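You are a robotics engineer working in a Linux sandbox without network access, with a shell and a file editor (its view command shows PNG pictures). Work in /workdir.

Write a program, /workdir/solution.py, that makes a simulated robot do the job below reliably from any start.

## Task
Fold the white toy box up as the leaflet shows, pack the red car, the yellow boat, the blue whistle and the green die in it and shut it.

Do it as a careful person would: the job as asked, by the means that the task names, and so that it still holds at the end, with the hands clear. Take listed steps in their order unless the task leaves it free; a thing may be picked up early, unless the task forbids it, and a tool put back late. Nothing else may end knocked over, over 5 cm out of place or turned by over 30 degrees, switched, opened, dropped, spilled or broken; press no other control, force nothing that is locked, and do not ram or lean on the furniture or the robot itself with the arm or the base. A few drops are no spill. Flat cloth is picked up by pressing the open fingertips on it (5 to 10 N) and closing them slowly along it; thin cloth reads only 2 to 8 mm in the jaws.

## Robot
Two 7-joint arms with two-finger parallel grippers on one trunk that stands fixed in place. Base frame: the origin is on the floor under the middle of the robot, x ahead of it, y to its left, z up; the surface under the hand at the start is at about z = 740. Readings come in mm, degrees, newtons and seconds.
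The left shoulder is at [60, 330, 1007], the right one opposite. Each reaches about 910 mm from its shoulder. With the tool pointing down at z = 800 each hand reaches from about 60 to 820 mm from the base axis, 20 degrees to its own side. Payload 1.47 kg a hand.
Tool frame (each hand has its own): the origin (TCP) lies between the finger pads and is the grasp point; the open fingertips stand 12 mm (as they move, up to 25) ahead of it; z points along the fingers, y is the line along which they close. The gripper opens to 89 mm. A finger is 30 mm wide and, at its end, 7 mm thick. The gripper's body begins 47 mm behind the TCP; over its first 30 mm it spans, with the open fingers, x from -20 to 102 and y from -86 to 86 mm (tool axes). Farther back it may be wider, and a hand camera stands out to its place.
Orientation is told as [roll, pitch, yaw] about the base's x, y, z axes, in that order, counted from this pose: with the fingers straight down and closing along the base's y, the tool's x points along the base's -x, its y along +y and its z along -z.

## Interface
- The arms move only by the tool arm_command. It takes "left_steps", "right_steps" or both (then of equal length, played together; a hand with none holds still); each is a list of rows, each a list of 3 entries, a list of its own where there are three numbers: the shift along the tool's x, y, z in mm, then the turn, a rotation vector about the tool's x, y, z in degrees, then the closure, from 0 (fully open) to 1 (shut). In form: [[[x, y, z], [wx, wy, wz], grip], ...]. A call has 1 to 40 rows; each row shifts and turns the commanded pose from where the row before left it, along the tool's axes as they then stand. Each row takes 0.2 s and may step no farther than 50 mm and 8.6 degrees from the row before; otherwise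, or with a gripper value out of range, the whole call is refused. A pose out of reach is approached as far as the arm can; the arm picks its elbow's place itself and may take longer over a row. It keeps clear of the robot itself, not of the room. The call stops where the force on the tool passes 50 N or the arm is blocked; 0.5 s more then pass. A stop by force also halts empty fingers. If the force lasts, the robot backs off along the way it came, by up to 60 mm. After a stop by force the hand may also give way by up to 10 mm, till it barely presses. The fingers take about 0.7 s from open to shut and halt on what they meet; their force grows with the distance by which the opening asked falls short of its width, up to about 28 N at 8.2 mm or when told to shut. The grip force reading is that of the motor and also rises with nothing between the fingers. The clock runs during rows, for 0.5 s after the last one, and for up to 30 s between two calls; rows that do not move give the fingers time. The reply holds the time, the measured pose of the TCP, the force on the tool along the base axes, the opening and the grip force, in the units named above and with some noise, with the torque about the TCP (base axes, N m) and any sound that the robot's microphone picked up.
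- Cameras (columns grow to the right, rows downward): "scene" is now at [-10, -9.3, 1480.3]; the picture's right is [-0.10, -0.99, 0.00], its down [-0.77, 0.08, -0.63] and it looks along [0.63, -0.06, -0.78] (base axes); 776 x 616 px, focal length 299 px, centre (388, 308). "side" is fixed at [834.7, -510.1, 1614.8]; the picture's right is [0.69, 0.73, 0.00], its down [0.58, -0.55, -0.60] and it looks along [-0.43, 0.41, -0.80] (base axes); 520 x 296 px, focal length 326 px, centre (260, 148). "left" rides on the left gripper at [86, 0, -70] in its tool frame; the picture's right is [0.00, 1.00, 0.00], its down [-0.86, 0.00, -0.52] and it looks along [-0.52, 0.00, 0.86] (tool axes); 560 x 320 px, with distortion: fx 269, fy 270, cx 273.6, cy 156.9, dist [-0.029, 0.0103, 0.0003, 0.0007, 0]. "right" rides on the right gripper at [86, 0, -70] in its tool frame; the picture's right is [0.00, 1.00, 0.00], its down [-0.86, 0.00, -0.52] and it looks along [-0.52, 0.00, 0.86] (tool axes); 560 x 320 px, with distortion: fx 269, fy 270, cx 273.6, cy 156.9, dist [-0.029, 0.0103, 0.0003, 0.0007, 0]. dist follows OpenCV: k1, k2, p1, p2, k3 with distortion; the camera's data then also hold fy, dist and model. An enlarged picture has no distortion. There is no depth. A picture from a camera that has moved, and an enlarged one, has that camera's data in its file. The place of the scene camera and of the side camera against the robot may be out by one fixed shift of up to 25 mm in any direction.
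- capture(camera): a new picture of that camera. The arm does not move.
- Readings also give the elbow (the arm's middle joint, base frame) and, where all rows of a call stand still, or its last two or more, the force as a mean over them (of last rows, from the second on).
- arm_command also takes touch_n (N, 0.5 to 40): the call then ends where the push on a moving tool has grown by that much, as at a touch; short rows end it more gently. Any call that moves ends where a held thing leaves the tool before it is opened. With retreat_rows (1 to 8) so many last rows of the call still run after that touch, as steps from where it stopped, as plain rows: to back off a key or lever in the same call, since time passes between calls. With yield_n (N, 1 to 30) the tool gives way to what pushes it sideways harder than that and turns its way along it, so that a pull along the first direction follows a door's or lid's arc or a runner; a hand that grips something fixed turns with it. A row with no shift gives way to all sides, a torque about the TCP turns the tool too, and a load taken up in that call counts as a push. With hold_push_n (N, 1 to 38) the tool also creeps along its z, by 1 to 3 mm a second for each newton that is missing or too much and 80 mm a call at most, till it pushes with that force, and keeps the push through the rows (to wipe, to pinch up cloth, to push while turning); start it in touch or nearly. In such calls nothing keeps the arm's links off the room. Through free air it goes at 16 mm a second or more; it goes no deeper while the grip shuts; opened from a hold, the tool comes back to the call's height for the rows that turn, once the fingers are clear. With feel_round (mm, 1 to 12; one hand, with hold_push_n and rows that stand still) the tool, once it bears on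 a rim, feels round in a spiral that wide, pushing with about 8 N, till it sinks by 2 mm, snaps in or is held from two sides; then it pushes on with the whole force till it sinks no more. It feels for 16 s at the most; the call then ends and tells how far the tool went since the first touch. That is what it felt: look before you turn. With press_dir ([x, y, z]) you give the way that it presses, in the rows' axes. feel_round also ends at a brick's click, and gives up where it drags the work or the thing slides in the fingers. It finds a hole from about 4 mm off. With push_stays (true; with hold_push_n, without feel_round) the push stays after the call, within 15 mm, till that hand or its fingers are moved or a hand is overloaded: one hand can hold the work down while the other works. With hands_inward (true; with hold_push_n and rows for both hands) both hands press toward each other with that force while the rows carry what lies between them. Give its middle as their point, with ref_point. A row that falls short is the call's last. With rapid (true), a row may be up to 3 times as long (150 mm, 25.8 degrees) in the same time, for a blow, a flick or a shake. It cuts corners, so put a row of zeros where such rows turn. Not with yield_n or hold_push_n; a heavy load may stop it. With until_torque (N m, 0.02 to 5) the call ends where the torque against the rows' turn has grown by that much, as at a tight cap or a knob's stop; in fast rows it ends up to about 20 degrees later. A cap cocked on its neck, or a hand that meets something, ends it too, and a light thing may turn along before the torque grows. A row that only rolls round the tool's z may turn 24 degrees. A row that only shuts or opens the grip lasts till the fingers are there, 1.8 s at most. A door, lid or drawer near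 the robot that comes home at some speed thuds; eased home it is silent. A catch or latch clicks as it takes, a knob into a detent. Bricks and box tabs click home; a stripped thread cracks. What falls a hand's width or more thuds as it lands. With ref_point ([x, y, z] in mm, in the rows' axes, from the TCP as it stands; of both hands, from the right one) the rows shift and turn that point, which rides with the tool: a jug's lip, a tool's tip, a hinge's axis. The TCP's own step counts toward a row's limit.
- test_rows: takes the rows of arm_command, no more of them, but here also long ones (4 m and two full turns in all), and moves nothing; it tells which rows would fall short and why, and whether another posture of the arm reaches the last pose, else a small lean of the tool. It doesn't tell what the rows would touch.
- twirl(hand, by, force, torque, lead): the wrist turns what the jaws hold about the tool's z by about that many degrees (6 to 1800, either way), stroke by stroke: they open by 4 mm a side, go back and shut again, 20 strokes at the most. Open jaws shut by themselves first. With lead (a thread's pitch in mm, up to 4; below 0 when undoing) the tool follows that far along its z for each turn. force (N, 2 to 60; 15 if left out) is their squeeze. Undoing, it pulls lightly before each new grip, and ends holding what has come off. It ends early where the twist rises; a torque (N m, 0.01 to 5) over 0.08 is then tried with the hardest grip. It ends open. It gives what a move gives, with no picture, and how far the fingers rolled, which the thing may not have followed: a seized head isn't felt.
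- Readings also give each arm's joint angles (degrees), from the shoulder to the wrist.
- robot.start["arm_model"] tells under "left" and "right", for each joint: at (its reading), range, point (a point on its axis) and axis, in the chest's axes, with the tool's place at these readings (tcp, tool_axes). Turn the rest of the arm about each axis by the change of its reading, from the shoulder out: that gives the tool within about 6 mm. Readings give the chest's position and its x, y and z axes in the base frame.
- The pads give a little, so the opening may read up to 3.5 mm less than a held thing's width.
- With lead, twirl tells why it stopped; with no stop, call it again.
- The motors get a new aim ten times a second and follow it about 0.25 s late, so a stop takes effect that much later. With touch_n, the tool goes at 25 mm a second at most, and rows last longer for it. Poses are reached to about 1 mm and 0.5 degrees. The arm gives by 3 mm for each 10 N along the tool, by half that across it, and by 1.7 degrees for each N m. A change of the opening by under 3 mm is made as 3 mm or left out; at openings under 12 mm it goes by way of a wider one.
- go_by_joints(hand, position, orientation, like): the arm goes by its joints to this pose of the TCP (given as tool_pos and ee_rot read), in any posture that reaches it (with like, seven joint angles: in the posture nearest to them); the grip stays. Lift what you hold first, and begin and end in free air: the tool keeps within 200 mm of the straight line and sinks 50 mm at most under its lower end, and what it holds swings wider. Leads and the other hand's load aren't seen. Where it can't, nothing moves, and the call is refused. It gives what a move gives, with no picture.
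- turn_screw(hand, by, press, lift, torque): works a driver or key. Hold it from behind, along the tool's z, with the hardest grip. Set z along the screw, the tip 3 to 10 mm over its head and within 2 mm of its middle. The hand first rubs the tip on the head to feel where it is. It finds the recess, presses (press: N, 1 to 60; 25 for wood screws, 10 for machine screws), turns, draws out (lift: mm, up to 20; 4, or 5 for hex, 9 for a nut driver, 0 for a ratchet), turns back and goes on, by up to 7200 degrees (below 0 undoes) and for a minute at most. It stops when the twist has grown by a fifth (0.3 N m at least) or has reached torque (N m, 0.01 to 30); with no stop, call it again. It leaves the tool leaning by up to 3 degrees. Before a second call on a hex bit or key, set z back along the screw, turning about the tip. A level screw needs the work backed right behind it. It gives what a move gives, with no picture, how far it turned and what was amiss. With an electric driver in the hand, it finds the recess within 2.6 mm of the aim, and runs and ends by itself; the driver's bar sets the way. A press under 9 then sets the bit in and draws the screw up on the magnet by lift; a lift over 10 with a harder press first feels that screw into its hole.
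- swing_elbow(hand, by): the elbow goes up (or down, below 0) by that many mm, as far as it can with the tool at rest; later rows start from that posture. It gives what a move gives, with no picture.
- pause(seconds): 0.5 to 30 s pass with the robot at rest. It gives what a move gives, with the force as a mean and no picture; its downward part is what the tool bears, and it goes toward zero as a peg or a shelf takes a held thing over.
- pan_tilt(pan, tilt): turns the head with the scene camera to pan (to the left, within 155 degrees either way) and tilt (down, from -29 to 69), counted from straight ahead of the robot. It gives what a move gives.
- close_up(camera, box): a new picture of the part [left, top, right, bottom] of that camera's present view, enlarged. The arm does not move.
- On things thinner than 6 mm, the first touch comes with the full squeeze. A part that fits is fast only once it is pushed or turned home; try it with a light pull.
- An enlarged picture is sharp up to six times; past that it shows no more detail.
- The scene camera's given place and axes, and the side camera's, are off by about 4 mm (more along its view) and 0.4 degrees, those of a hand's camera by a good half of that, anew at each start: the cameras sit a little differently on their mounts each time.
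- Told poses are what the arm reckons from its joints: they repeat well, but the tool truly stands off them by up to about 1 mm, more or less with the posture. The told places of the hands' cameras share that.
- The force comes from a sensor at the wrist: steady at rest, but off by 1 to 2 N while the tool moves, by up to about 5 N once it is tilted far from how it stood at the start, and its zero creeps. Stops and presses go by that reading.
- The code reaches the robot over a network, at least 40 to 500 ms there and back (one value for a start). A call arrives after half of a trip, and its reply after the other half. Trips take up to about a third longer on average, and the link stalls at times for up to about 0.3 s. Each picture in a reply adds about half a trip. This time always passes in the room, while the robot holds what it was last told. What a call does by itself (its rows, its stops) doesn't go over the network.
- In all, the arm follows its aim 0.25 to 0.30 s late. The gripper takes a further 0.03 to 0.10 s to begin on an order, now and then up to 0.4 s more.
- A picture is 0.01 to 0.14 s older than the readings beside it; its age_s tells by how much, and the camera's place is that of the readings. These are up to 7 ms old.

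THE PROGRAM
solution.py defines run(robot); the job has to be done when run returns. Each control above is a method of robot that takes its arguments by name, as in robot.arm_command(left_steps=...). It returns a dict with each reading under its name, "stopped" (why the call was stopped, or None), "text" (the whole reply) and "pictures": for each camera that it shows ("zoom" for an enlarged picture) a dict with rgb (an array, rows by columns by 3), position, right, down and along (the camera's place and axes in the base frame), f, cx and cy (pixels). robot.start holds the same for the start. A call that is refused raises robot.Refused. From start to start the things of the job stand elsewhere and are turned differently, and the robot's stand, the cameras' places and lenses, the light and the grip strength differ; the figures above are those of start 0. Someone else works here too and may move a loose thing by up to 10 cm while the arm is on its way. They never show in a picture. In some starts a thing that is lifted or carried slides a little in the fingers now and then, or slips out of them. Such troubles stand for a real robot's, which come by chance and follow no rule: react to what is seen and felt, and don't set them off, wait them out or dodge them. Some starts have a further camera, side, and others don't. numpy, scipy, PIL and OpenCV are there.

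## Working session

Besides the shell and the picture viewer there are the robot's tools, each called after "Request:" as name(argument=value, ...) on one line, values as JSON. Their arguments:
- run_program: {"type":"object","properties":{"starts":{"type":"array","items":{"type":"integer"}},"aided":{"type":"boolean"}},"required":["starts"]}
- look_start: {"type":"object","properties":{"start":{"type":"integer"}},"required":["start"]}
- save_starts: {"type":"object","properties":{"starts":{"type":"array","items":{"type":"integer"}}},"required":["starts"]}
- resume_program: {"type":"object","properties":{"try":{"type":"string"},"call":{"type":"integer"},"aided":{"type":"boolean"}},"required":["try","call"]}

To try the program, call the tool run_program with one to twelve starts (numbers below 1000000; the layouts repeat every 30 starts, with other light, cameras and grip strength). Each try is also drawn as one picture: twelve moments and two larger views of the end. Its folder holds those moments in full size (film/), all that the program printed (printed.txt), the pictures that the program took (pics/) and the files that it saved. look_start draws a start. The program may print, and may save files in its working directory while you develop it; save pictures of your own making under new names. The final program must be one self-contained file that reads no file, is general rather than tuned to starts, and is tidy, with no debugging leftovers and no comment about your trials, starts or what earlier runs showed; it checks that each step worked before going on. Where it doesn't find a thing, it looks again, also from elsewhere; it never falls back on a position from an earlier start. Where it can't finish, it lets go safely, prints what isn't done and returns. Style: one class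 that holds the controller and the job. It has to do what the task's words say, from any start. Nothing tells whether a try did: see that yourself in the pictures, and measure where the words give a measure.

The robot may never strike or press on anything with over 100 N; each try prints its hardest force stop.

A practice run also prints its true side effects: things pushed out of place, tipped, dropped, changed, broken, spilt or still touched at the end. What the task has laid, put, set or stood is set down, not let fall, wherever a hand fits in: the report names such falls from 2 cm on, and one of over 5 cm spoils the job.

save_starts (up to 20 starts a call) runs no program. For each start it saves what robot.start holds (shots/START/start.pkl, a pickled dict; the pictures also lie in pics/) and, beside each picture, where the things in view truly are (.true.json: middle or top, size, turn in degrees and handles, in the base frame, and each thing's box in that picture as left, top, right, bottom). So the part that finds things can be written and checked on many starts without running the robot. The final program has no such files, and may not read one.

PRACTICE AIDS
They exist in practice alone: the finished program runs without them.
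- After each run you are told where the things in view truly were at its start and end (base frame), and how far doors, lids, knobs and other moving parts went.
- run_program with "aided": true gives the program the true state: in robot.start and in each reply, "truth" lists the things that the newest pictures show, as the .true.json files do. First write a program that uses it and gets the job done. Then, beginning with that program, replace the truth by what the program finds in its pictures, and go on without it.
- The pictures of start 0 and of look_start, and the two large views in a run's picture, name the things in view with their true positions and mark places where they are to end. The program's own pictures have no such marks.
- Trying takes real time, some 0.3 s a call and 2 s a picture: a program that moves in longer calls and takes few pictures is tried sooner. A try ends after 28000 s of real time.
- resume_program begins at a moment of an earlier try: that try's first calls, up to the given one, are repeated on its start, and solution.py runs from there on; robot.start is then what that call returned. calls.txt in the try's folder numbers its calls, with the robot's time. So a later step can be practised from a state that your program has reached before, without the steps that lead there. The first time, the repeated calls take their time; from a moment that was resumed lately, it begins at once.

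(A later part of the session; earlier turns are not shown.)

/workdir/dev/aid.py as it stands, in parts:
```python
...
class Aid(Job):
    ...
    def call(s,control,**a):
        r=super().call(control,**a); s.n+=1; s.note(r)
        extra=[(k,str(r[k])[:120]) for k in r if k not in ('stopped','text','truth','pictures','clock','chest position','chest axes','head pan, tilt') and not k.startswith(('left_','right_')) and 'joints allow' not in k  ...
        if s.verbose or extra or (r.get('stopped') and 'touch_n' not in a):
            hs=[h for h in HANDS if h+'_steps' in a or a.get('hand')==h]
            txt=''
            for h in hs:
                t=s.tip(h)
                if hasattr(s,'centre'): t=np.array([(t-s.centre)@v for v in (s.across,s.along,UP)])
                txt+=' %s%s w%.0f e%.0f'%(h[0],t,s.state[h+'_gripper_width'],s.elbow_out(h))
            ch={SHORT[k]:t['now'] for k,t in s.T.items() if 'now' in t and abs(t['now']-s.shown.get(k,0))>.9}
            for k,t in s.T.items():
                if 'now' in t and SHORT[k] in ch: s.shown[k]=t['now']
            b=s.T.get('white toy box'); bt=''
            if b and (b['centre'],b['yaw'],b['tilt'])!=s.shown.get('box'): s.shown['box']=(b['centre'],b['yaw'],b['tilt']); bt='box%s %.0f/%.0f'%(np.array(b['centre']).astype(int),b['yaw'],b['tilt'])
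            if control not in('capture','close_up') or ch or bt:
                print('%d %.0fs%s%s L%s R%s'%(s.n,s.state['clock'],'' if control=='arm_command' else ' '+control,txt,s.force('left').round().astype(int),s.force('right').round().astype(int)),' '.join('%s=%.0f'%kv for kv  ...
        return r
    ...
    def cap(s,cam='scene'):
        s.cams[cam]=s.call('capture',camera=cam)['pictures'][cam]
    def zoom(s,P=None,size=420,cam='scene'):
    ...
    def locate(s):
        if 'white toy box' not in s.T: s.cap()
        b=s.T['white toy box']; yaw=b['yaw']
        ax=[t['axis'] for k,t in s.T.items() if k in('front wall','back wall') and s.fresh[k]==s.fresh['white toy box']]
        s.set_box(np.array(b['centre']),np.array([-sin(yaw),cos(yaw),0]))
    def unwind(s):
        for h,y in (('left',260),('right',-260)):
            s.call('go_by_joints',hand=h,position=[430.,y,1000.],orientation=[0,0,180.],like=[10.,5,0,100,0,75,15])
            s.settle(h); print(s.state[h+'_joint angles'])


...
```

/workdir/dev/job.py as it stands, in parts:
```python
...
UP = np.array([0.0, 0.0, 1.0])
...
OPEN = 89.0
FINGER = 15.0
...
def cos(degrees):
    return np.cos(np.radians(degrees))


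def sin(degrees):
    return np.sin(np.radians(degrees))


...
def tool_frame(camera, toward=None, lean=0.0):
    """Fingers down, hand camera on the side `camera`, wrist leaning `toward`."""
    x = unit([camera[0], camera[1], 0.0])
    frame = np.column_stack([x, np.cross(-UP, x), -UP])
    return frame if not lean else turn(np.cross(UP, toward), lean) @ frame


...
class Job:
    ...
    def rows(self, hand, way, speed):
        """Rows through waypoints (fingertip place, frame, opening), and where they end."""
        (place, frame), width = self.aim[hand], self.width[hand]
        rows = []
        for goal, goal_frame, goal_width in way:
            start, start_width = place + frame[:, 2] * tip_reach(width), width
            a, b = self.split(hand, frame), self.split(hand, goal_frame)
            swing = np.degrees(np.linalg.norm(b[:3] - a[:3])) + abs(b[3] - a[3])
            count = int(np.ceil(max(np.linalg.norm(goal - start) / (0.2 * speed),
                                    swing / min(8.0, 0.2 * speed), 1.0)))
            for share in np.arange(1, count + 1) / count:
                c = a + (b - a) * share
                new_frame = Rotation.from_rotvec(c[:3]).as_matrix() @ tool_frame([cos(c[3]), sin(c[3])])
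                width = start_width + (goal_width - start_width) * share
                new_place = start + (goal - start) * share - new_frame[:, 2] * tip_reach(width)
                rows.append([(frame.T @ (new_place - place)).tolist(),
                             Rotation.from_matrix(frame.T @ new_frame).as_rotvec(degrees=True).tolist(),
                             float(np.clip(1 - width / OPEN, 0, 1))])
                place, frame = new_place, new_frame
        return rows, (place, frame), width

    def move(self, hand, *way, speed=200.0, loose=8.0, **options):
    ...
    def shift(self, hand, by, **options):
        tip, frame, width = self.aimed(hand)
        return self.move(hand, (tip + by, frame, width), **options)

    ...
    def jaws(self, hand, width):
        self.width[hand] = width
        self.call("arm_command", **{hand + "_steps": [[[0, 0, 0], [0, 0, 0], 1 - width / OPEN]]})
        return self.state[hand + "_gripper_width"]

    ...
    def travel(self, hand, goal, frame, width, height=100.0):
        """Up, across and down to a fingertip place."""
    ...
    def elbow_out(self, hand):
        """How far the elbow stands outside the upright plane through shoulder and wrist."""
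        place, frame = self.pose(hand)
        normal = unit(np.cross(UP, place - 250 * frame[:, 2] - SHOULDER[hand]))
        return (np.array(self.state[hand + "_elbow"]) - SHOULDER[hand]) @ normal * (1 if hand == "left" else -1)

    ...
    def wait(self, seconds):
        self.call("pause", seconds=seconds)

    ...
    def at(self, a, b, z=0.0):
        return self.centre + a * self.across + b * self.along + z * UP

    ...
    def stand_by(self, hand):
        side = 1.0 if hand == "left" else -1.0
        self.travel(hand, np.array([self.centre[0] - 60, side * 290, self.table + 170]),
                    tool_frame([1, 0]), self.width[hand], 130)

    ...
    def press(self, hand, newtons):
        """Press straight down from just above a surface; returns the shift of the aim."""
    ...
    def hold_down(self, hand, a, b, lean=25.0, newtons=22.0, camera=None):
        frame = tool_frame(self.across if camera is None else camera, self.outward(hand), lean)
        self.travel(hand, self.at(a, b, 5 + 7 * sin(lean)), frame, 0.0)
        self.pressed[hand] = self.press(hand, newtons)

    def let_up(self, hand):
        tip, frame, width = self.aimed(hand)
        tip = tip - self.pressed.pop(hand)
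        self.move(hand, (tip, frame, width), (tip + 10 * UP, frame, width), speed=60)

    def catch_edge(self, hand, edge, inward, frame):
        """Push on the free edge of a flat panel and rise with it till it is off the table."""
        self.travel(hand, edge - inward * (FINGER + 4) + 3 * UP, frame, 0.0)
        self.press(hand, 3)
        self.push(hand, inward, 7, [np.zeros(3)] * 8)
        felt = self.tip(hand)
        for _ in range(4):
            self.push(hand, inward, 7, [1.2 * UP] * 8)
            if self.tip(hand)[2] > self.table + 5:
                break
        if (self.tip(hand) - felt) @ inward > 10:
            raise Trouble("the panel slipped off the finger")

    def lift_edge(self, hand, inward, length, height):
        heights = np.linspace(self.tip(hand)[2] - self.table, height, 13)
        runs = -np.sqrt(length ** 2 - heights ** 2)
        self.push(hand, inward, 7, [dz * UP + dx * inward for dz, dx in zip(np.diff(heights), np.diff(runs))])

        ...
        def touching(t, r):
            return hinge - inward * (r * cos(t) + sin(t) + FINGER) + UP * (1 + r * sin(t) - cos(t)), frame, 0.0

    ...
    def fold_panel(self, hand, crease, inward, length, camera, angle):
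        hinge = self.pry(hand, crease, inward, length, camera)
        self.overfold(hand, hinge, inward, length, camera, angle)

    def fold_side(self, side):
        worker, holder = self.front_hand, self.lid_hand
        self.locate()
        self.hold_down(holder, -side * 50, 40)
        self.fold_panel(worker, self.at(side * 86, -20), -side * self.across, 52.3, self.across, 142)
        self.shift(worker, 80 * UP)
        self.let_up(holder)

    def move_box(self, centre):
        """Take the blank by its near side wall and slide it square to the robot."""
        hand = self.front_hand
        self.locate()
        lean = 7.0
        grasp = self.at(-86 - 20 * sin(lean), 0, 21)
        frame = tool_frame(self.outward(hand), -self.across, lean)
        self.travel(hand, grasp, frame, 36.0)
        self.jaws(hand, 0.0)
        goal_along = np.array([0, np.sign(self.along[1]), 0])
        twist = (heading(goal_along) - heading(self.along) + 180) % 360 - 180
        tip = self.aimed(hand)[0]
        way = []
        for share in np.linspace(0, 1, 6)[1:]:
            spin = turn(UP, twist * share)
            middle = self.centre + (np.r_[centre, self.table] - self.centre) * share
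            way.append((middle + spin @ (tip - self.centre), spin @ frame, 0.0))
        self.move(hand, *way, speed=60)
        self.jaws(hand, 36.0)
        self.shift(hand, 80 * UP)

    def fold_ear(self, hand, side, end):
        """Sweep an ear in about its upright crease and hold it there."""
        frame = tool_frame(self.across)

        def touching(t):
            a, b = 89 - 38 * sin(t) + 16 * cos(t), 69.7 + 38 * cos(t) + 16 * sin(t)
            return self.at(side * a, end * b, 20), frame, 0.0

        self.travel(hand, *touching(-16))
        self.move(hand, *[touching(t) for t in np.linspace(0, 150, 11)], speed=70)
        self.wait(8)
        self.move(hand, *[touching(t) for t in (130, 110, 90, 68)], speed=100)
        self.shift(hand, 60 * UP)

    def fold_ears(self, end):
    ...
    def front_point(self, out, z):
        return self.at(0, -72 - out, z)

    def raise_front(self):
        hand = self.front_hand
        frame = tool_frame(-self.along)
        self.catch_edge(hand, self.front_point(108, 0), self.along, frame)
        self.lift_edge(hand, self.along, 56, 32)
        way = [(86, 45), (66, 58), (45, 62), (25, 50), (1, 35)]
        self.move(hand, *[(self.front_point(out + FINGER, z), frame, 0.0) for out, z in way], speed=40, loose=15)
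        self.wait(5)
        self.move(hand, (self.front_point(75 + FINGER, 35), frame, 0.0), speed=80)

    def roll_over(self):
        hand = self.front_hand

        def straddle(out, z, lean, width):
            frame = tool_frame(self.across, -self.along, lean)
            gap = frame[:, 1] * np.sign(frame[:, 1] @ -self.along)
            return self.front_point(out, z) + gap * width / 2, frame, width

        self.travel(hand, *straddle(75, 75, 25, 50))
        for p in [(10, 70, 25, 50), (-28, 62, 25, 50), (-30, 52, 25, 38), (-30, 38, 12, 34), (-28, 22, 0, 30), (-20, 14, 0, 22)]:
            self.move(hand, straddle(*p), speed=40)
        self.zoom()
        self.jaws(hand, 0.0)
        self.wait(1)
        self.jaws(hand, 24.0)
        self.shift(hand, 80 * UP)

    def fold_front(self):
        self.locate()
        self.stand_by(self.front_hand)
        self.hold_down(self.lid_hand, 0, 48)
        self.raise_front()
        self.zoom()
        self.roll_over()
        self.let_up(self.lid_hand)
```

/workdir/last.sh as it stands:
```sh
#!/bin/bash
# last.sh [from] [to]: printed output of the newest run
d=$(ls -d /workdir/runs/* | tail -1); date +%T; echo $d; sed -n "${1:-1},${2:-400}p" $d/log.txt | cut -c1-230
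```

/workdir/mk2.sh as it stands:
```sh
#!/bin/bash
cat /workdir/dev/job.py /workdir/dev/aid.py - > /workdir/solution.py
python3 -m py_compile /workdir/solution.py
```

```bash
cd /workdir && ./last.sh
```

```text
09:51:05
/workdir/runs/026_start1
1 113s capture L[0 0 0] R[0 0 0] Rs=83 Ls=84 Lfe=-1 box[519  84 741] -180/0  [('taken', '')]
2 116s l[ -60.3 -207.4  168.8] w0 e-27 L[0 0 0] R[1 0 0]    
3 119s r[ 0.6 45.2  7.4] w0 e16 L[0 0 0] R[1 0 0]    
4 120s r[ 0.  45.5  2.6] w0 e17 L[0 0 0] R[-1 -1 16]    
5 122s r[ 0.1 45.4  2.4] w0 e18 L[0 0 0] R[-2 -2 23]    
6 124s l[-114.4 -101.2   19.2] w0 e14 L[0 0 0] R[-2 -2 23]    
7 127s l[-56.2 -44.7  20. ] w0 e52 L[0 0 0] R[-2 -2 23] Rs=80 Rfe=151   
8 136s pause L[0 0 0] R[-2 -2 23]    
9 137s l[-59.6 -98.7  19.8] w0 e41 L[0 0 0] R[-2 -2 22] Rfe=89   
10 139s l[-59.9 -98.8  79.7] w0 e10 L[0 0 0] R[-1 -1 22]    
11 141s l[ 114.5 -101.6   19.5] w0 e67 L[0 0 0] R[-1 -1 22]    
12 144s l[ 55.4 -44.5  19.5] w0 e71 L[0 1 0] R[-2 -1 23] Ls=80 Lfe=151 box[520  84 741] -180/0  
13 153s pause L[0 0 0] R[-1 -1 22] Ls=78   
14 155s l[ 59.8 -98.1  19.7] w0 e68 L[0 0 0] R[-1 -1 23] Lfe=90   
15 156s l[ 59.1 -98.6  79.8] w0 e58 L[0 0 0] R[-1 -1 22]    
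16 158s r[ 0.  45.4 17.1] w0 e14 L[0 0 0] R[1 0 0]  box[518  84 741] -180/0  
18 162s r[-60.4 374.1 170.5] w0 e3 L[0 0 0] R[0 0 0]    
19 163s swing_elbow l[ 60.9 -98.6  79.4] w0 e38 L[0 0 0] R[0 0 0]    [('left hand out of reach, approached as far as the arm can', 'row 1')]
20 166s l[  0.2 -45.    8.6] w0 e48 L[0 0 0] R[0 0 0]    
21 168s l[ -0.7 -45.    2.6] w0 e49 L[-2  0 14] R[0 0 0]    
22 169s l[ -0.7 -44.9   2.4] w0 e50 L[-2 -1 20] R[0 0 0]    
23 172s r[-115.   102.3   19.1] w0 e20 L[-1 -1 20] R[0 0 0]  box[519  84 741] -180/0  
24 176s r[-55.5  45.7  20.2] w0 e25 L[-1 -2 20] R[1 0 0] Rbe=150   
25 184s pause L[-1 -1 20] R[1 0 0]    
26 186s r[-60.   99.6  19.5] w0 e22 L[-1 -1 20] R[0 0 0] Rbe=89 Rs=79   
27 187s r[-60.1  99.5  79.9] w0 e17 L[-1 -1 19] R[0 0 0]    
28 191s r[113.9 101.4  19.6] w0 e18 L[-1 -1 20] R[ 1 -1  0]    
29 195s r[55.8 45.3 19.7] w0 e20 L[-1 -1 20] R[0 0 0] Lbe=149   
30 203s pause L[-1 -1 20] R[0 0 0]    
31 205s r[58.7 99.1 19.9] w0 e20 L[-2  0 21] R[0 0 0] Lbe=88   
32 206s r[58.7 99.  78.9] w0 e18 L[-2  0 20] R[ 0 -1  0]    
33 208s l[  0.1 -45.4  17.7] w0 e45 L[0 1 0] R[1 0 0]  box[518  84 741] -180/0  
35 212s l[ -60.3 -206.5  170.3] w0 e-29 L[0 0 0] R[0 0 0]    
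36 214s r[ 0.  48.7  6.9] w0 e40 L[0 0 0] R[0 0 0]    
37 216s r[ 0.3 48.8  2.7] w0 e43 L[0 0 0] R[-1 -2 17]  box[519  85 741] -180/0  
38 217s r[ 0.4 48.8  2.6] w0 e44 L[0 0 0] R[-2 -1 22]    
39 221s l[   0.4 -198.6    3.9] w0 e46 L[0 0 0] R[-2 -1 22]    
40 222s l[  -0.6 -198.4    0.3] w0 e46 L[0 0 1] R[-1 -1 22]    
41 223s l[  -0.6 -198.4    0.3] w0 e46 L[-1  0  4] R[-1 -1 21]    
42 226s l[  -0.5 -194.6    0.2] w0 e45 L[-2  7  5] R[-1 -1 21]    
43 228s l[  -0.8 -194.3    6.8] w0 e44 L[0 6 0] R[-2 -2 22] fw=2 top=2 in=1 box[519  84 741] -180/0  
44 232s l[  -0.7 -185.2   33.8] w0 e38 L[1 5 1] R[-1 -2 22] fw=5 top=15 in=15 box[519  84 741] -179/0  
45 236s l[  0.3 -84.3  34.6] w0 e47 L[ 0 -1  2] R[-1 -2 22] fw=-0 top=130   
46 242s pause L[ 0 -1  1] R[-1 -2 22]    
47 244s l[  -0.7 -159.3   33.8] w0 e37 L[0 0 0] R[-1 -2 22] top=76 in=7   
49 249s l[  -0.5 -165.    86.8] w50 e33 L[0 0 0] R[ 0 -2  2]   stopped in row 18 (left hand): the arm was blocked; the commanded pose [('the left forearm leant on something, up to 25 N', '')]
n roll_over
    self.travel(hand, *straddle(75, 75, 25, 50))
    ~~~~~~~~~~~^^^^^^^^^^^^^^^^^^^^^^^^^^^^^^^^^
  File "solution.py", line 156, in travel
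    self.move(hand, *way)
    ~~~~~~~~~^^^^^^^^^^^^
  File "solution.py", line 117, in move
    raise Trouble("the %s hand did not get there: %s" % (hand, reply["stopped"] or "%.0f mm short" % miss))
<run_path>.Trouble: the left hand did not get there: stopped in row 18 (left hand): the arm was blocked; the commanded pose is now the measured one

50 249s close_up L[0 0 0] R[ 0 -2  2]  box[519  85 741] -179/0  [('4.34 times; it has an f, cx and cy of its own', '')]
ANGLES Rs=78.6 Ls=77.5 fw=0.0 top=76.1 in=7.2 bw=0.0 lid=-0.0 flap=0.0 Lw=0.1 Rw=0.0 Lfe=89.4 Rfe=88.9 Lbe=87.7 Rbe=88.6
```

```bash
cd /workdir && awk '$2>205 && $2<223' runs/026_start1/calls.txt; python3 - <<'EOF'
s=open('dev/job.py').read()
a=s.index('    def raise_front(')
s=s[:a]+'''    def raise_front(self):
        hand = self.front_hand
        frame = tool_frame(-self.along)
        self.fold_panel(hand, self.front_point(52, 0), self.along, 56, -self.along, 150)
        self.catch_edge(hand, self.front_point(54, 0), self.along, frame)
        self.lift_edge(hand, self.along, 53, 35)
        way = [(53 * cos(t), 53 * sin(t) - 6) for t in (58, 70, 80)] + [(0, 40)]
        self.move(hand, *[(self.front_point(out + FINGER, z), frame, 0.0) for out, z in way], speed=40, loose=15)
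        self.wait(8)
        self.move(hand, (self.front_point(50 + FINGER, 30), frame, 0.0), speed=80)

    def roll_over(self):
        hand = self.front_hand

        def straddle(out, z, lean, width):
            frame = tool_frame(self.across, -self.along, lean)
            gap = frame[:, 1] * np.sign(frame[:, 1] @ self.along)
            return self.front_point(out, z) + gap * width / 2, frame, width

        self.travel(hand, *straddle(48, 30, 25, OPEN), height=125)
        for p in [(20, 38, 25, OPEN), (2, 44, 25, OPEN), (2, 44, 25, 40), (2, 36, 12, 36), (2, 22, 0, 32), (2, 14, 0, 22)]:
            self.move(hand, straddle(*p), speed=40)
        self.zoom()
        self.move(hand, straddle(2, 14, 0, 0), speed=10)
        self.wait(1)
        self.jaws(hand, 24.0)
        self.shift(hand, 80 * UP)

    def fold_front(self):
        self.locate()
        self.stand_by(self.front_hand)
        self.hold_down(self.lid_hand, 0, 48)
        self.raise_front()
        self.zoom()
        self.roll_over()
        self.let_up(self.lid_hand)
'''
s=s.replace('''        swing = np.degrees(np.linalg.norm(b[:3] - a[:3])) + abs(b[3] - a[3])
''','''        swing = np.degrees(np.linalg.norm(b[:3] - a[:3])) + abs(b[3] - a[3])
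''')
s=s.replace("int(np.ceil(max(np.linalg.norm(goal - start) / (0.2 * speed),","int(np.ceil(max(np.linalg.norm(goal - start) / (0.2 * speed), abs(goal_width - width) / (0.2 * speed),")
open('dev/job.py','w').write(s)
s=open('dev/aid.py').read()
s=s.replace("txt+=' %s%s w%.0f e%.0f'%(h[0],t,s.state[h+'_gripper_width'],s.elbow_out(h))","txt+=' %s%s w%.0f e%.0f'%(h[0],t,s.state[h+'_gripper_width'],abs(s.state[h+'_elbow'][1]))")
open('dev/aid.py','w').write(s)
EOF
./mk2.sh <<'EOF'
def body(j):
    j.cap(); j.locate()
    j.fold_front(); j.stand_by('left'); j.zoom()
EOF
```

```text
73 205.1 s arm_command
74 206.4 s arm_command
75 207.9 s arm_command
76 208.2 s close_up
77 211.8 s arm_command
78 214.2 s arm_command
79 215.9 s arm_command
80 217.0 s arm_command
81 220.8 s arm_command
82 222.2 s arm_command
```

Request:
resume_program(try="026_start1", call=75, aided=true)

```text
start 1: the program ran to its end; ended at 257 s after 20 calls; force stops 1, the hardest at 50 N; side effects: order box is still touched; order box inner is still touched; picture: runs/027_start1/film.png
truly, at the start (base frame, mm): white toy box middle [557.0, 73.0, 741.0], turned 179.0 degrees; red car middle [514.0, 417.0, 749.0], turned -73.0 degrees; white toy box inside top [557.0, 72.0, 742.0], turned 179.0 degrees; yellow boat middle [820.0, -345.0, 750.0], turned -41.0 degrees; blue whistle middle [647.0, -408.0, 748.0], turned -94.0 degrees; green die middle [678.0, 366.0, 750.0], turned 95.0 degrees; white toy box inner wall middle [561.0, 227.0, 741.0], turned to -0.0 degrees (shut 90.0, open 0.0); white toy box right front ear middle [448.0, 174.0, 741.0], turned to -0.0 degrees (shut 90.0, open 0.0); white toy box wall top middle [560.0, 199.0, 741.0], turned to -0.0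 degrees (shut 90.0, open 0.0); white toy box front wall middle [559.0, 171.0, 741.0], turned to -0.0 degrees (shut 90.0, open 0.0); white toy box right lid wing middle [450.0, -121.0, 741.0], turned to 0.0 degrees (shut 90.0, open 0.0); white toy box lid flap middle [550.0, -210.0, 741.0], turned to 0.0 degrees (shut 90.0, open 0.0); white toy box right side middle [445.0, 75.0, 741.0], turned to -0.0 degrees (shut 90.0, open 0.0); white toy box left front ear middle [671.0, 169.0, 741.0], turned to -0.0 degrees (shut 90.0, open 0.0); white toy box lid middle [552.0, -120.0, 741.0], turned to 0.0 degrees (shut 90.0, open 0.0); white toy box right back ear middle [443.0, -22.0, 741.0], turned to 0.0 degrees (shut 90.0, open 0.0)
truly, at the end (base frame, mm): white toy box middle [519.0, 84.0, 741.0], turned -179.0 degrees; red car middle [514.0, 417.0, 749.0], turned -73.0 degrees; white toy box inside top [519.0, 83.0, 742.0], turned -179.0 degrees; yellow boat middle [820.0, -345.0, 750.0], turned -41.0 degrees; blue whistle middle [647.0, -408.0, 748.0], turned -94.0 degrees; green die middle [678.0, 366.0, 750.0], turned 95.0 degrees; white toy box back wall middle [520.0, -14.0, 741.0], turned to 0.0 degrees (shut 90.0, open 0.0); white toy box inner wall middle [518.0, 210.0, 772.0], turned to 2.1 degrees (shut 90.0, open 0.0); white toy box right back ear middle [456.0, 13.0, 772.0], turned to 88.6 degrees (shut 90.0, open 0.0); white toy box left back ear middle [584.0, 14.0, 772.0], turned to 87.7 degrees (shut 90.0, open 0.0); white toy box wall top middle [518.0, 208.0, 744.0], turned to 84.2 degrees (shut 90.0, open 0.0); white toy box front wall middle [518.0, 182.0, 741.0], turned to 0.4 degrees (shut 90.0, open 0.0); white toy box left front ear middle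 [581.0, 155.0, 772.0], turned to 89.4 degrees (shut 90.0, open 0.0); white toy box right front ear middle [456.0, 154.0, 772.0], turned to 88.9 degrees (shut 90.0, open 0.0); white toy box right side middle [428.0, 83.0, 767.0], turned to 78.6 degrees (shut 90.0, open 0.0); white toy box left side middle [611.0, 85.0, 766.0], turned to 77.5 degrees (shut 90.0, open 0.0)
truly, parts that move: white toy box inner wall turns from 90 (shut) to 0 (open) degrees: -0 at the start, -0 to 15 on the way, 2.1 at the end; white toy box right front ear turns from 90 (shut) to 0 (open) degrees: -0 at the start, -0.8 to 150.7 on the way, 88.9 at the end; white toy box wall top turns from 90 (shut) to 0 (open) degrees: -0 at the start, -0 to 141 on the way, 84.2 at the end; white toy box front wall turns from 90 (shut) to 0 (open) degrees: -0 at the start, -0 to 11.8 on the way, 0.4 at the end; white toy box right lid wing turns from 90 (shut) to 0 (open) degrees: 0 at the start, 0 to 0 on the way, 0 at the end; white toy box lid flap turns from 90 (shut) to 0 (open) degrees: 0 at the start, 0 to 0 on the way, 0 at the end; white toy box right side turns from 90 (shut) to 0 (open) degrees: -0 at the start, -0 to 82.8 on the way, 78.6 at the end; white toy box left front ear turns from 90 (shut) to 0 (open) degrees: -0 at the start, -1 to 151.3 on the way, 89.4 at the end

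ANGLES Rs=78.6 Ls=77.5 fw=0.4 top=84.3 in=2.1 bw=0.0 lid=-0.0 Lw=0.1 Rw=0.0 Lfe=89.4 Rfe=88.9 Lbe=87.7 Rbe=88.6
```

```bash
cd /workdir && ./last.sh
```

```text
09:58:24
/workdir/runs/027_start1
1 208s capture L[0 1 0] R[1 0 0] Lfe=89 Rfe=89 Lbe=88 Ls=78 Rs=79 Rbe=89 box[518  84 741] -180/0  [('taken', '')]
2 212s l[ -60.  -206.5  170.3] w0 e303 L[0 0 0] R[0 0 0]    
3 214s r[ 0.1 48.3  8.8] w0 e270 L[0 0 0] R[0 0 0]    
4 216s r[ 0.3 48.3  2.9] w0 e271 L[0 0 0] R[ 0 -1 15]    
5 217s r[ 0.3 48.3  2.7] w0 e272 L[0 0 0] R[-1 -2 22]    
6 221s l[  -0.1 -198.8    3.6] w0 e361 L[0 0 0] R[-2 -1 22]    
7 222s l[  -1.  -199.2    0.3] w0 e361 L[0 0 2] R[-1 -1 21]  box[519  84 741] -180/0  
8 224s l[  -1.  -199.1    0.3] w0 e361 L[0 0 4] R[-1 -1 21]  box[519  85 741] -180/0  
9 225s l[  -1.  -199.1    0.3] w0 e361 L[1 0 2] R[-1 -1 22]    
10 227s l[  -1.6 -194.5    0.3] w0 e358 L[0 7 3] R[-1 -2 21]  box[519  84 741] -180/0  
11 230s l[  -1.7 -194.     7.7] w0 e357 L[1 7 0] R[-1 -2 22] fw=2 top=2 in=2 box[519  84 741] -179/0  
12 233s l[  -1.5 -180.7   38.7] w0 e348 L[0 4 2] R[-1 -2 22] top=25 in=15   
13 236s l[  -1.2 -124.1   50.8] w0 e335 L[0 1 0] R[-1 -2 22] fw=12 top=89 in=11   
14 237s l[  -1.1 -193.7   36.1] w0 e350 L[0 0 0] R[-1 -2 22] fw=1 top=43 in=2   
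15 241s l[  -1.4 -102.6   24.9] w0 e333 L[0 1 0] R[-1 -2 21] fw=3 top=140 in=9   
16 242s l[  -1.3 -102.9   24.2] w0 e333 L[1 1 1] R[-1 -2 22] fw=1   
17 251s pause L[0 1 1] R[ 0 -2 21]    
18 254s l[  -1.3 -196.    19.9] w0 e354 L[0 0 0] R[ 0 -2 21] fw=-0 top=84 in=2   
19 256s l[   0.1 -143.3   55.4] w0 e339 L[0 0 0] R[ 1 -1  2]   stopped in row 8 (left hand): the force on the tool passed its limit a 
^^^^^^^^^^^^^^^^^^^^^^^^^^^^^^^^^^^^^^^^^^^^
  File "solution.py", line 156, in travel
    self.move(hand, *way)
    ~~~~~~~~~^^^^^^^^^^^^
  File "solution.py", line 117, in move
    raise Trouble("the %s hand did not get there: %s" % (hand, reply["stopped"] or "%.0f mm short" % miss))
<run_path>.Trouble: the left hand did not get there: stopped in row 8 (left hand): the force on the tool passed its limit at 50 N (the readings are from after the stop); the commanded pose is now the measured one

ANGLES Rs=78.6 Ls=77.5 fw=0.4 top=84.3 in=2.1 bw=0.0 lid=-0.0 Lw=0.1 Rw=0.0 Lfe=89.4 Rfe=88.9 Lbe=87.7 Rbe=88.6
```

```bash
cd /workdir && awk '$2>250' runs/027_start1/calls.txt; python3 - <<'EOF'
s=open('dev/job.py').read()
s=s.replace('''        self.travel(hand, edge - inward * (FINGER + 4) + 3 * UP, frame, 0.0)
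        self.press(hand, 3)
''','''        self.travel(hand, edge - inward * (FINGER + 4 + berth) + 3 * UP, frame, 0.0)
        if berth:
            self.shift(hand, inward * berth, speed=60)
        self.press(hand, 3)
''').replace("def catch_edge(self, hand, edge, inward, frame):","def catch_edge(self, hand, edge, inward, frame, berth=0.0):")
s=s.replace('''        self.fold_panel(hand, self.front_point(52, 0), self.along, 56, -self.along, 150)
        self.catch_edge(hand, self.front_point(54, 0), self.along, frame)''','''        self.catch_edge(hand, self.front_point(54, 0), self.along, frame, 35)''')
s=s.replace('''        self.raise_front()
''','''        self.fold_panel(self.front_hand, self.front_point(52, 0), self.along, 56, -self.along, 150)
        self.raise_front()
''')
open('dev/job.py','w').write(s)
EOF
./mk2.sh <<'EOF'
def body(j):
    j.cap(); j.locate()
    j.pressed['right']=np.zeros(3)
    j.raise_front(); j.zoom(); j.roll_over(); j.shift('right',20*UP,loose=40); j.stand_by('left'); j.zoom()
EOF
```

```text
92 250.8 s pause
93 253.7 s arm_command
94 256.1 s arm_command
95 256.5 s close_up
```

Request:
resume_program(try="027_start1", call=93, aided=true)

```text
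start 1: the program ran to its end; ended at 296 s after 18 calls; force stops 0; side effects: order box is still touched; order box front is still touched; order box inner is still touched; picture: runs/028_start1/film.png
truly, at the start (base frame, mm): white toy box middle [557.0, 73.0, 741.0], turned 179.0 degrees; red car middle [514.0, 417.0, 749.0], turned -73.0 degrees; white toy box inside top [557.0, 72.0, 742.0], turned 179.0 degrees; yellow boat middle [820.0, -345.0, 750.0], turned -41.0 degrees; blue whistle middle [647.0, -408.0, 748.0], turned -94.0 degrees; green die middle [678.0, 366.0, 750.0], turned 95.0 degrees; white toy box inner wall middle [561.0, 227.0, 741.0], turned to -0.0 degrees (shut 90.0, open 0.0); white toy box right front ear middle [448.0, 174.0, 741.0], turned to -0.0 degrees (shut 90.0, open 0.0); white toy box wall top middle [560.0, 199.0, 741.0], turned to -0.0 degrees (shut 90.0, open 0.0); white toy box front wall middle [559.0, 171.0, 741.0], turned to -0.0 degrees (shut 90.0, open 0.0); white toy box right lid wing middle [450.0, -121.0, 741.0], turned to 0.0 degrees (shut 90.0, open 0.0); white toy box lid flap middle [550.0, -210.0, 741.0], turned to 0.0 degrees (shut 90.0, open 0.0); white toy box right side middle [445.0, 75.0, 741.0], turned to -0.0 degrees (shut 90.0, open 0.0); white toy box left front ear middle [671.0, 169.0, 741.0], turned to -0.0 degrees (shut 90.0, open 0.0); white toy box lid middle [552.0, -120.0, 741.0], turned to 0.0 degrees (shut 90.0, open 0.0); white toy box right back ear middle [443.0, -22.0, 741.0], turned to 0.0 degrees (shut 90.0, open 0.0)
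truly, at the end (base frame, mm): white toy box middle [519.0, 83.0, 741.0], turned -180.0 degrees; red car middle [514.0, 417.0, 749.0], turned -73.0 degrees; white toy box inside top [519.0, 82.0, 742.0], turned -180.0 degrees; yellow boat middle [820.0, -345.0, 750.0], turned -41.0 degrees; blue whistle middle [647.0, -408.0, 748.0], turned -94.0 degrees; green die middle [678.0, 366.0, 750.0], turned 95.0 degrees; white toy box wall top middle [519.0, 151.0, 794.0], turned to 60.9 degrees (shut 90.0, open 0.0); white toy box inner wall middle [519.0, 123.0, 796.0], turned to 25.6 degrees (shut 90.0, open 0.0); white toy box back wall middle [520.0, -15.0, 741.0], turned to 0.2 degrees (shut 90.0, open 0.0); white toy box front wall middle [519.0, 154.0, 767.0], turned to 92.4 degrees (shut 90.0, open 0.0); white toy box left back ear middle [581.0, 13.0, 769.0], turned to 87.7 degrees (shut 90.0, open 0.0); white toy box right back ear middle [459.0, 13.0, 769.0], turned to 88.5 degrees (shut 90.0, open 0.0); white toy box left front ear middle [581.0, 141.0, 769.0], turned to 116.5 degrees (shut 90.0, open 0.0); white toy box right front ear middle [457.0, 140.0, 769.0], turned to 116.5 degrees (shut 90.0, open 0.0); white toy box left side middle [608.0, 84.0, 767.0], turned to 85.0 degrees (shut 90.0, open 0.0); white toy box right side middle [431.0, 83.0, 767.0], turned to 85.0 degrees (shut 90.0, open 0.0)
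truly, parts that move: white toy box inner wall turns from 90 (shut) to 0 (open) degrees: -0 at the start, -0 to 25.6 on the way, 25.6 at the end; white toy box right front ear turns from 90 (shut) to 0 (open) degrees: -0 at the start, -0 to 116.5 on the way, 116.5 at the end; white toy box wall top turns from 90 (shut) to 0 (open) degrees: -0 at the start, -0 to 141 on the way, 60.9 at the end; white toy box front wall turns from 90 (shut) to 0 (open) degrees: -0 at the start, -0 to 93.4 on the way, 92.4 at the end; white toy box right lid wing turns from 90 (shut) to 0 (open) degrees: 0 at the start, 0 to 0 on the way, 0 at the end; white toy box lid flap turns from 90 (shut) to 0 (open) degrees: 0 at the start, 0 to 0 on the way, 0 at the end; white toy box right side turns from 90 (shut) to 0 (open) degrees: -0 at the start, -0 to 85 on the way, 85 at the end; white toy box left front ear turns from 90 (shut) to 0 (open) degrees: -0 at the start, -0 to 116.5 on the way, 116.5 at the end

ANGLES Rs=84.8 Ls=84.8 fw=92.4 top=60.7 in=25.6 bw=0.2 lid=-0.2 Lfe=116.5 Rfe=116.5 Lbe=87.7 Rbe=88.5
```

```bash
cd /workdir && ./last.sh
```

```text
10:02:43
/workdir/runs/028_start1
1 254s capture L[0 0 0] R[ 0 -2 21] Rbe=89 Lbe=88 in=2 top=84 Rs=79 Ls=78 Rfe=89 Lfe=89 box[519  84 741] -179/0  [('taken', '')]
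2 256s l[  -0.1 -180.1    3.1] w0 e355 L[0 0 0] R[ 0 -2 22]    
3 258s l[  -0.4 -144.3    3.8] w0 e344 L[0 0 0] R[ 0 -1 21]    
4 259s l[   0.2 -144.4    0.4] w0 e344 L[0 0 1] R[ 0 -2 21]    
5 260s l[  -0.1 -144.4    0.4] w0 e344 L[ 2 -1  3] R[ 0 -1 21]    
6 263s l[  -0.8 -140.2    0.3] w0 e342 L[-2  7  6] R[ 0 -1 21] top=90   
7 265s l[  -0.7 -139.1    7. ] w0 e341 L[1 5 0] R[ 0 -2 22] fw=7   
8 269s l[  -1.4 -125.8   35.4] w0 e336 L[1 4 1] R[ 0 -2 21] top=86 fw=42   
9 271s l[  0.8 -84.9  40.2] w0 e326 L[0 2 1] R[ 0 -2 22] in=0 top=67 fw=93 Rs=82 Ls=81 Rfe=112 Lfe=113 box[519  83 741] -180/0  
10 280s pause L[0 3 0] R[ 0 -3 21]    
11 283s l[   0.9 -133.7   30.3] w0 e337 L[0 0 0] R[ 0 -2 21] top=69 fw=53 Rfe=89 Lfe=90 box[519  83 741] -179/0  
13 288s l[  1.1 -75.6  49.5] w89 e362 L[0 1 0] R[ 0 -2 21]    
14 290s l[  1.6 -48.   58.2] w89 e353 L[0 1 0] R[ 0 -2 21] fw=68   
15 291s l[  1.1 -30.4  63.3] w89 e347 L[0 2 0] R[ 0 -2 21] top=67 fw=92 Rs=83 Ls=83 Rfe=105 Lfe=106 box[519  84 741] -179/0  
16 294s l[  1.7 -52.5  54.4] w40 e354 L[1 1 1] R[ 1 -2 21] top=73 Rs=82 Ls=82 Rfe=116 Lfe=116 box[519  83 741] -179/0  
17 295s l[  1.8 -51.6  51.8] w39 e329 L[-10   4  23] R[ 1 -1 20] in=26 top=60 Rs=85 Ls=85 box[519  83 741] -180/0  

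    j.raise_front(); j.zoom(); j.roll_over(); j.shift('right',20*UP,loose=40); j.stand_by('left'); j.zoom()
                               ~~~~~~~~~~~^^
  File "solution.py", line 352, in roll_over
    self.move(hand, straddle(*p), speed=40)
    ~~~~~~~~~^^^^^^^^^^^^^^^^^^^^^^^^^^^^^^
  File "solution.py", line 117, in move
    raise Trouble("the %s hand did not get there: %s" % (hand, reply["stopped"] or "%.0f mm short" % miss))
<run_path>.Trouble: the left hand did not get there: 13 mm short

ANGLES Rs=84.8 Ls=84.8 fw=92.4 top=60.7 in=25.6 bw=0.2 lid=-0.2 Lfe=116.5 Rfe=116.5 Lbe=87.7 Rbe=88.5
```

```bash
cd /workdir
python3 - <<'EOF'
s=open('dev/job.py').read()
a=s.index('    def raise_front(')
s=s[:a]+'''    def raise_front(self):
        hand = self.front_hand
        frame = tool_frame(-self.along)

        def face(out, z):
            return self.front_point(out + FINGER, z), frame, 0.0

        self.catch_edge(hand, self.front_point(108, 0), self.along, frame)
        self.lift_edge(hand, self.along, 56, 38)
        self.move(hand, face(82, 44), face(70, 48), face(58, 48), face(58, 3), speed=50, loose=15)
        self.bear_on_edge(hand, self.along)
        self.lift_edge(hand, self.along, 53, 35)
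        self.move(hand, *[face(53 * cos(t), 53 * sin(t) - 6) for t in (58, 70, 80)], face(1, 40), speed=40, loose=15)
        self.wait(6)
        self.move(hand, face(55, 32), speed=80)

    def roll_over(self):
        hand = self.front_hand

        def straddle(out, z, lean, width):
            frame = tool_frame(self.across, -self.along, lean)
            gap = frame[:, 1] * np.sign(frame[:, 1] @ -self.along)
            return self.front_point(out, z) + gap * width / 2, frame, width

        self.travel(hand, *straddle(65, 72, 0, 40), height=115)
        for p in [(10, 72, 15, 40), (-15, 68, 25, 40), (-30, 60, 25, 38), (-32, 52, 22, 37), (-31, 38, 10, 34), (-29, 22, 0, 31), (-20, 14, 0, 22)]:
            self.move(hand, straddle(*p), speed=40)
        self.zoom()
        self.move(hand, straddle(-2, 14, 0, 0), speed=20)
        self.wait(1)
        self.jaws(hand, 24.0)
        self.shift(hand, 80 * UP)

    def fold_front(self):
        self.locate()
        self.stand_by(self.front_hand)
        self.hold_down(self.lid_hand, 0, 48)
        self.raise_front()
        self.zoom()
        self.roll_over()
        self.let_up(self.lid_hand)

    def fold_lid_flaps(self):
        worker, holder = self.lid_hand, self.front_hand
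        self.locate()
        self.stand_by(worker)
        self.hold_down(holder, 0, 160, lean=20)
        self.fold_panel(worker, self.at(0, 261.1), -self.along, 44.4, self.along, 150)
        self.shift(worker, 80 * UP)
        for side in (-1, 1):
            self.let_up(holder)
            self.hold_down(holder, -side * 40, 143)
            self.fold_panel(worker, self.at(side * 82.5, 212), -side * self.across, 45, self.across, 148)
            self.shift(worker, 80 * UP)
        self.let_up(holder)
'''
s=s.replace('''        self.travel(hand, edge - inward * (FINGER + 4 + berth) + 3 * UP, frame, 0.0)
        if berth:
            self.shift(hand, inward * berth, speed=60)
        self.press(hand, 3)
''','''        self.travel(hand, edge - inward * (FINGER + 4) + 3 * UP, frame, 0.0)
        self.bear_on_edge(hand, inward)

    def bear_on_edge(self, hand, inward):
        self.press(hand, 3)
''').replace("def catch_edge(self, hand, edge, inward, frame, berth=0.0):","def catch_edge(self, hand, edge, inward, frame):")
s=s.replace("52.3, self.across, 142)","52.3, self.across, 158)")
s=s.replace("a, b = 89 - 38","a, b = 86 - 38").replace("np.linspace(0, 150, 11)","np.linspace(0, 150 if end > 0 else 128, 11)").replace("for t in (130, 110, 90, 68)]","for t in (120, 100, 80, 58)]")
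s=s.replace("self.travel(hand, *touching(-16))","self.travel(hand, *touching(-34))")
s=s.replace('''        lean = 7.0
''','''        lean = -4.0
''')
open('dev/job.py','w').write(s)
EOF
./mk2.sh <<'EOF'
def body(j):
    j.locate(); j.unwind()
    j.fold_side(-1); j.stand_by(j.lid_hand)
    j.move_box(np.array([520,50.]))
    j.fold_side(1)
    j.fold_ears(-1)
    j.fold_ears(1)
    j.fold_front(); j.zoom()
    j.fold_lid_flaps(); j.zoom()
EOF
```

```text
(no output)
```

Request:
run_program(starts=[1], aided=true)

```text
start 1: the program ran to its end; ended at 98 s after 40 calls; force stops 0; side effects: order box is still touched; order box left side is still touched; picture: runs/029_start1/film.png
truly, at the start (base frame, mm): white toy box middle [557.0, 73.0, 741.0], turned 179.0 degrees; red car middle [514.0, 417.0, 749.0], turned -73.0 degrees; white toy box inside top [557.0, 72.0, 742.0], turned 179.0 degrees; yellow boat middle [820.0, -345.0, 750.0], turned -41.0 degrees; blue whistle middle [647.0, -408.0, 748.0], turned -94.0 degrees; green die middle [678.0, 366.0, 750.0], turned 95.0 degrees; white toy box inner wall middle [561.0, 227.0, 741.0], turned to -0.0 degrees (shut 90.0, open 0.0); white toy box right front ear middle [448.0, 174.0, 741.0], turned to -0.0 degrees (shut 90.0, open 0.0); white toy box wall top middle [560.0, 199.0, 741.0], turned to -0.0 degrees (shut 90.0, open 0.0); white toy box front wall middle [559.0, 171.0, 741.0], turned to -0.0 degrees (shut 90.0, open 0.0); white toy box right lid wing middle [450.0, -121.0, 741.0], turned to 0.0 degrees (shut 90.0, open 0.0); white toy box lid flap middle [550.0, -210.0, 741.0], turned to 0.0 degrees (shut 90.0, open 0.0); white toy box right side middle [445.0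, 75.0, 741.0], turned to -0.0 degrees (shut 90.0, open 0.0); white toy box left front ear middle [671.0, 169.0, 741.0], turned to -0.0 degrees (shut 90.0, open 0.0); white toy box lid middle [552.0, -120.0, 741.0], turned to 0.0 degrees (shut 90.0, open 0.0); white toy box right back ear middle [443.0, -22.0, 741.0], turned to 0.0 degrees (shut 90.0, open 0.0)
truly, at the end (base frame, mm): white toy box middle [557.0, 73.0, 741.0], turned 179.0 degrees; red car middle [514.0, 417.0, 749.0], turned -73.0 degrees; white toy box inside top [557.0, 72.0, 742.0], turned 179.0 degrees; yellow boat middle [820.0, -345.0, 750.0], turned -41.0 degrees; blue whistle middle [647.0, -408.0, 748.0], turned -94.0 degrees; green die middle [678.0, 366.0, 750.0], turned 95.0 degrees; white toy box left side middle [621.0, 72.0, 755.0], turned to 147.0 degrees (shut 90.0, open 0.0); white toy box back wall middle [555.0, -25.0, 741.0], turned to 0.2 degrees (shut 90.0, open 0.0); white toy box left front ear middle [629.0, 169.0, 763.0], turned to -19.3 degrees (shut 90.0, open 0.0); white toy box right back ear middle [443.0, -22.0, 741.0], turned to 0.2 degrees (shut 90.0, open 0.0); white toy box right side middle [445.0, 75.0, 741.0], turned to 0.2 degrees (shut 90.0, open 0.0); white toy box front wall middle [559.0, 171.0, 741.0], turned to 0.1 degrees (shut 90.0, open 0.0); white toy box left back ear middle [624.0, -24.0, 763.0], turned to -19.3 degrees (shut 90.0, open 0.0); white toy box wall top middle [560.0, 200.0, 741.0], turned to -0.0 degrees (shut 90.0, open 0.0); white toy box lid middle [553.0, -120.0, 741.0], turned to -0.1 degrees (shut 90.0, open 0.0); white toy box inner wall middle [560.0, 228.0, 741.0], turned to -0.0 degrees (shut 90.0, open 0.0)
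truly, parts that move: white toy box inner wall turns from 90 (shut) to 0 (open) degrees: -0 at the start, -0 to -0 on the way, -0 at the end; white toy box right front ear turns from 90 (shut) to 0 (open) degrees: -0 at the start, -0 to 0.1 on the way, 0.1 at the end; white toy box wall top turns from 90 (shut) to 0 (open) degrees: -0 at the start, -0 to -0 on the way, -0 at the end; white toy box front wall turns from 90 (shut) to 0 (open) degrees: -0 at the start, -0 to 0.2 on the way, 0.1 at the end; white toy box right lid wing turns from 90 (shut) to 0 (open) degrees: 0 at the start, 0 to 0 on the way, 0 at the end; white toy box lid flap turns from 90 (shut) to 0 (open) degrees: 0 at the start, 0 to 0 on the way, -0 at the end; white toy box right side turns from 90 (shut) to 0 (open) degrees: -0 at the start, -0 to 6.2 on the way, 0.2 at the end; white toy box left front ear turns from 90 (shut) to 0 (open) degrees: -0 at the start, -19.3 to -0 on the way, -19.3 at the end
40 98s close_up L[5 0 7] R[-1 -1 22] Lfe=-17 Lbe=-17 Ls=146   [('4.46 times; it has an f, cx and cy of its own', '')]
ANGLES Rs=0.2 Ls=146.4 fw=0.1 top=-0.0 in=-0.0 bw=0.2 lid=-0.1 flap=-0.0 Lw=0.0 Rw=0.0 Lfe=-17.0 Rfe=0.1 Lbe=-16.9 Rbe=0.2
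```

```bash
cd /workdir && ./last.sh | cut -c1-170
```

```text
10:08:44
/workdir/runs/029_start1
1 5s go_by_joints l[-130.7 -184.5  249.6] w89 e334 L[0 0 0] R[0 0 0]  box[557  73 741] 179/0  
[8.0, -19.2, 2.3, 130.7, 0.9, 68.5, 9.7]
2 8s go_by_joints r[-121.4  335.9  248.5] w89 e338 L[0 0 0] R[0 0 0]    
[10.3, -19.1, 0.3, 130.8, 0.2, 68.4, 10.4]
3 12s r[50.9 39.4  9.1] w0 e245 L[0 0 0] R[1 0 0]    
4 14s r[50.6 39.9  2.7] w0 e247 L[0 0 0] R[-1 -1 16]    
5 15s r[50.6 39.9  2.5] w0 e248 L[0 0 0] R[-2 -1 21]    
6 18s l[-155.8  -21.2    2.9] w0 e282 L[0 0 0] R[ 0  0 20]    
7 20s l[-154.9  -20.9    0.1] w0 e281 L[-1  0  4] R[ 0  0 20]    
8 21s l[-154.8  -20.9    0.1] w0 e281 L[-1  0  4] R[ 0 -1 20]    
9 22s l[-154.8  -21.     0.1] w0 e281 L[0 0 2] R[ 0  0 20]    
10 24s l[-152.6  -21.2    0.2] w0 e281 L[-7  0  6] R[ 0  0 20]    
11 27s l[-151.4  -22.     6. ] w0 e282 L[-6  0 -1] R[ 1  0 20] Rs=6 box[558  73 741] 178/0  
12 30s l[-109.6  -21.9   39.1] w0 e286 L[0 0 0] R[ 1  0 20] Rs=0   
13 33s l[-63.3 -20.9  47.2] w0 e282 L[0 0 0] R[ 1  0 20]    
14 35s l[-128.9  -20.1   33.9] w0 e286 L[0 0 0] R[ 1  0 20]    
15 38s l[-37.3 -22.3  16.6] w0 e275 L[0 0 0] R[ 0  0 20]    
16 40s l[-37.7 -22.2  16.9] w0 e275 L[0 0 0] R[ 1  0 20]    
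17 48s pause L[0 0 0] R[ 1  0 20]    
18 51s l[-126.7  -22.1   18.4] w0 e283 L[0 0 0] R[ 1  0 19]    
19 52s l[-126.5  -22.    98.7] w0 e298 L[0 0 0] R[ 1  0 20]    
20 54s r[50.2 39.9 18.4] w0 e247 L[0 0 0] R[1 0 0]  box[557  72 741] 178/0  
21 58s r[-52.6 362.3 172. ] w0 e327 L[0 0 0] R[0 0 0]    
22 62s l[-83.8  -0.5  20.6] w36 e263 L[0 0 0] R[0 0 0]    
23 63s l[-83.8  -0.5  20.5] w0 e263 L[0 0 0] R[0 0 0]    
24 65s l[-120.4   25.9   20.5] w0 e259 L[0 0 0] R[0 0 0]    
25 67s l[-120.2   25.8   20.7] w36 e259 L[0 0 0] R[0 0 0]    
26 68s l[-120.3   25.1  100.4] w36 e278 L[0 0 0] R[0 0 0]    
27 71s r[-47.4  38.5   8.9] w0 e252 L[0 0 0] R[1 0 0]    
28 73s r[-48.8  39.1   2.8] w0 e253 L[0 0 0] R[ 0 -1 14]    
29 74s r[-48.9  39.    2.6] w0 e254 L[0 0 0] R[-1 -1 21]    
30 78s l[157.1 -20.8   1.8] w0 e253 L[ 0  0 -1] R[ 0 -1 22]  box[558  72 741] 178/0  
31 79s l[157.3 -20.7  -0.2] w0 e253 L[-1  0  4] R[ 0 -1 22]    
32 80s l[157.3 -20.7  -0.2] w0 e253 L[-1  0  4] R[ 0 -1 22]    
33 82s l[157.3 -20.7  -0.2] w0 e253 L[0 0 2] R[ 0 -1 22]    
34 84s l[152.8 -21.4  -0.3] w0 e256 L[6 0 0] R[ 0 -1 22]  box[558  73 741] 179/0  
35 87s l[151.6 -22.2   8.7] w0 e257 L[ 6  0 -1] R[-1 -1 22] Ls=10 box[557  73 741] 179/0  
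36 90s l[138.5 -22.1  35.7] w0 e262 L[4 0 1] R[-1  0 22] Ls=44   
37 93s l[ 86.3 -20.2  46.4] w0 e274 L[1 0 0] R[ 0  0 21] Ls=108   
38 95s l[150.7 -19.9  32.7] w0 e256 L[0 0 0] R[-1 -1 22] Ls=54   
39 98s l[ 67.9 -22.2  24.4] w0 e275 L[5 0 7] R[-1 -1 22] Lfe=-11 Lbe=-11 Ls=145   
tion.py", line 275, in fold_panel
    self.overfold(hand, hinge, inward, length, camera, angle)
    ~~~~~~~~~~~~~^^^^^^^^^^^^^^^^^^^^^^^^^^^^^^^^^^^^^^^^^^^^
  File "solution.py", line 268, in overfold
    self.move(hand, start, *arc, speed=60)
    ~~~~~~~~~^^^^^^^^^^^^^^^^^^^^^^^^^^^^^
  File "solution.py", line 117, in move
    raise Trouble("the %s hand did not get there: %s" % (hand, reply["stopped"] or "%.0f mm short" % miss))
<run_path>.Trouble: the left hand did not get there: 9 mm short

40 98s close_up L[5 0 7] R[-1 -1 22] Lfe=-17 Lbe=-17 Ls=146   [('4.46 times; it has an f, cx and cy of its own', '')]
ANGLES Rs=0.2 Ls=146.4 fw=0.1 top=-0.0 in=-0.0 bw=0.2 lid=-0.1 flap=-0.0 Lw=0.0 Rw=0.0 Lfe=-17.0 Rfe=0.1 Lbe=-16.9 Rbe=0.2
```

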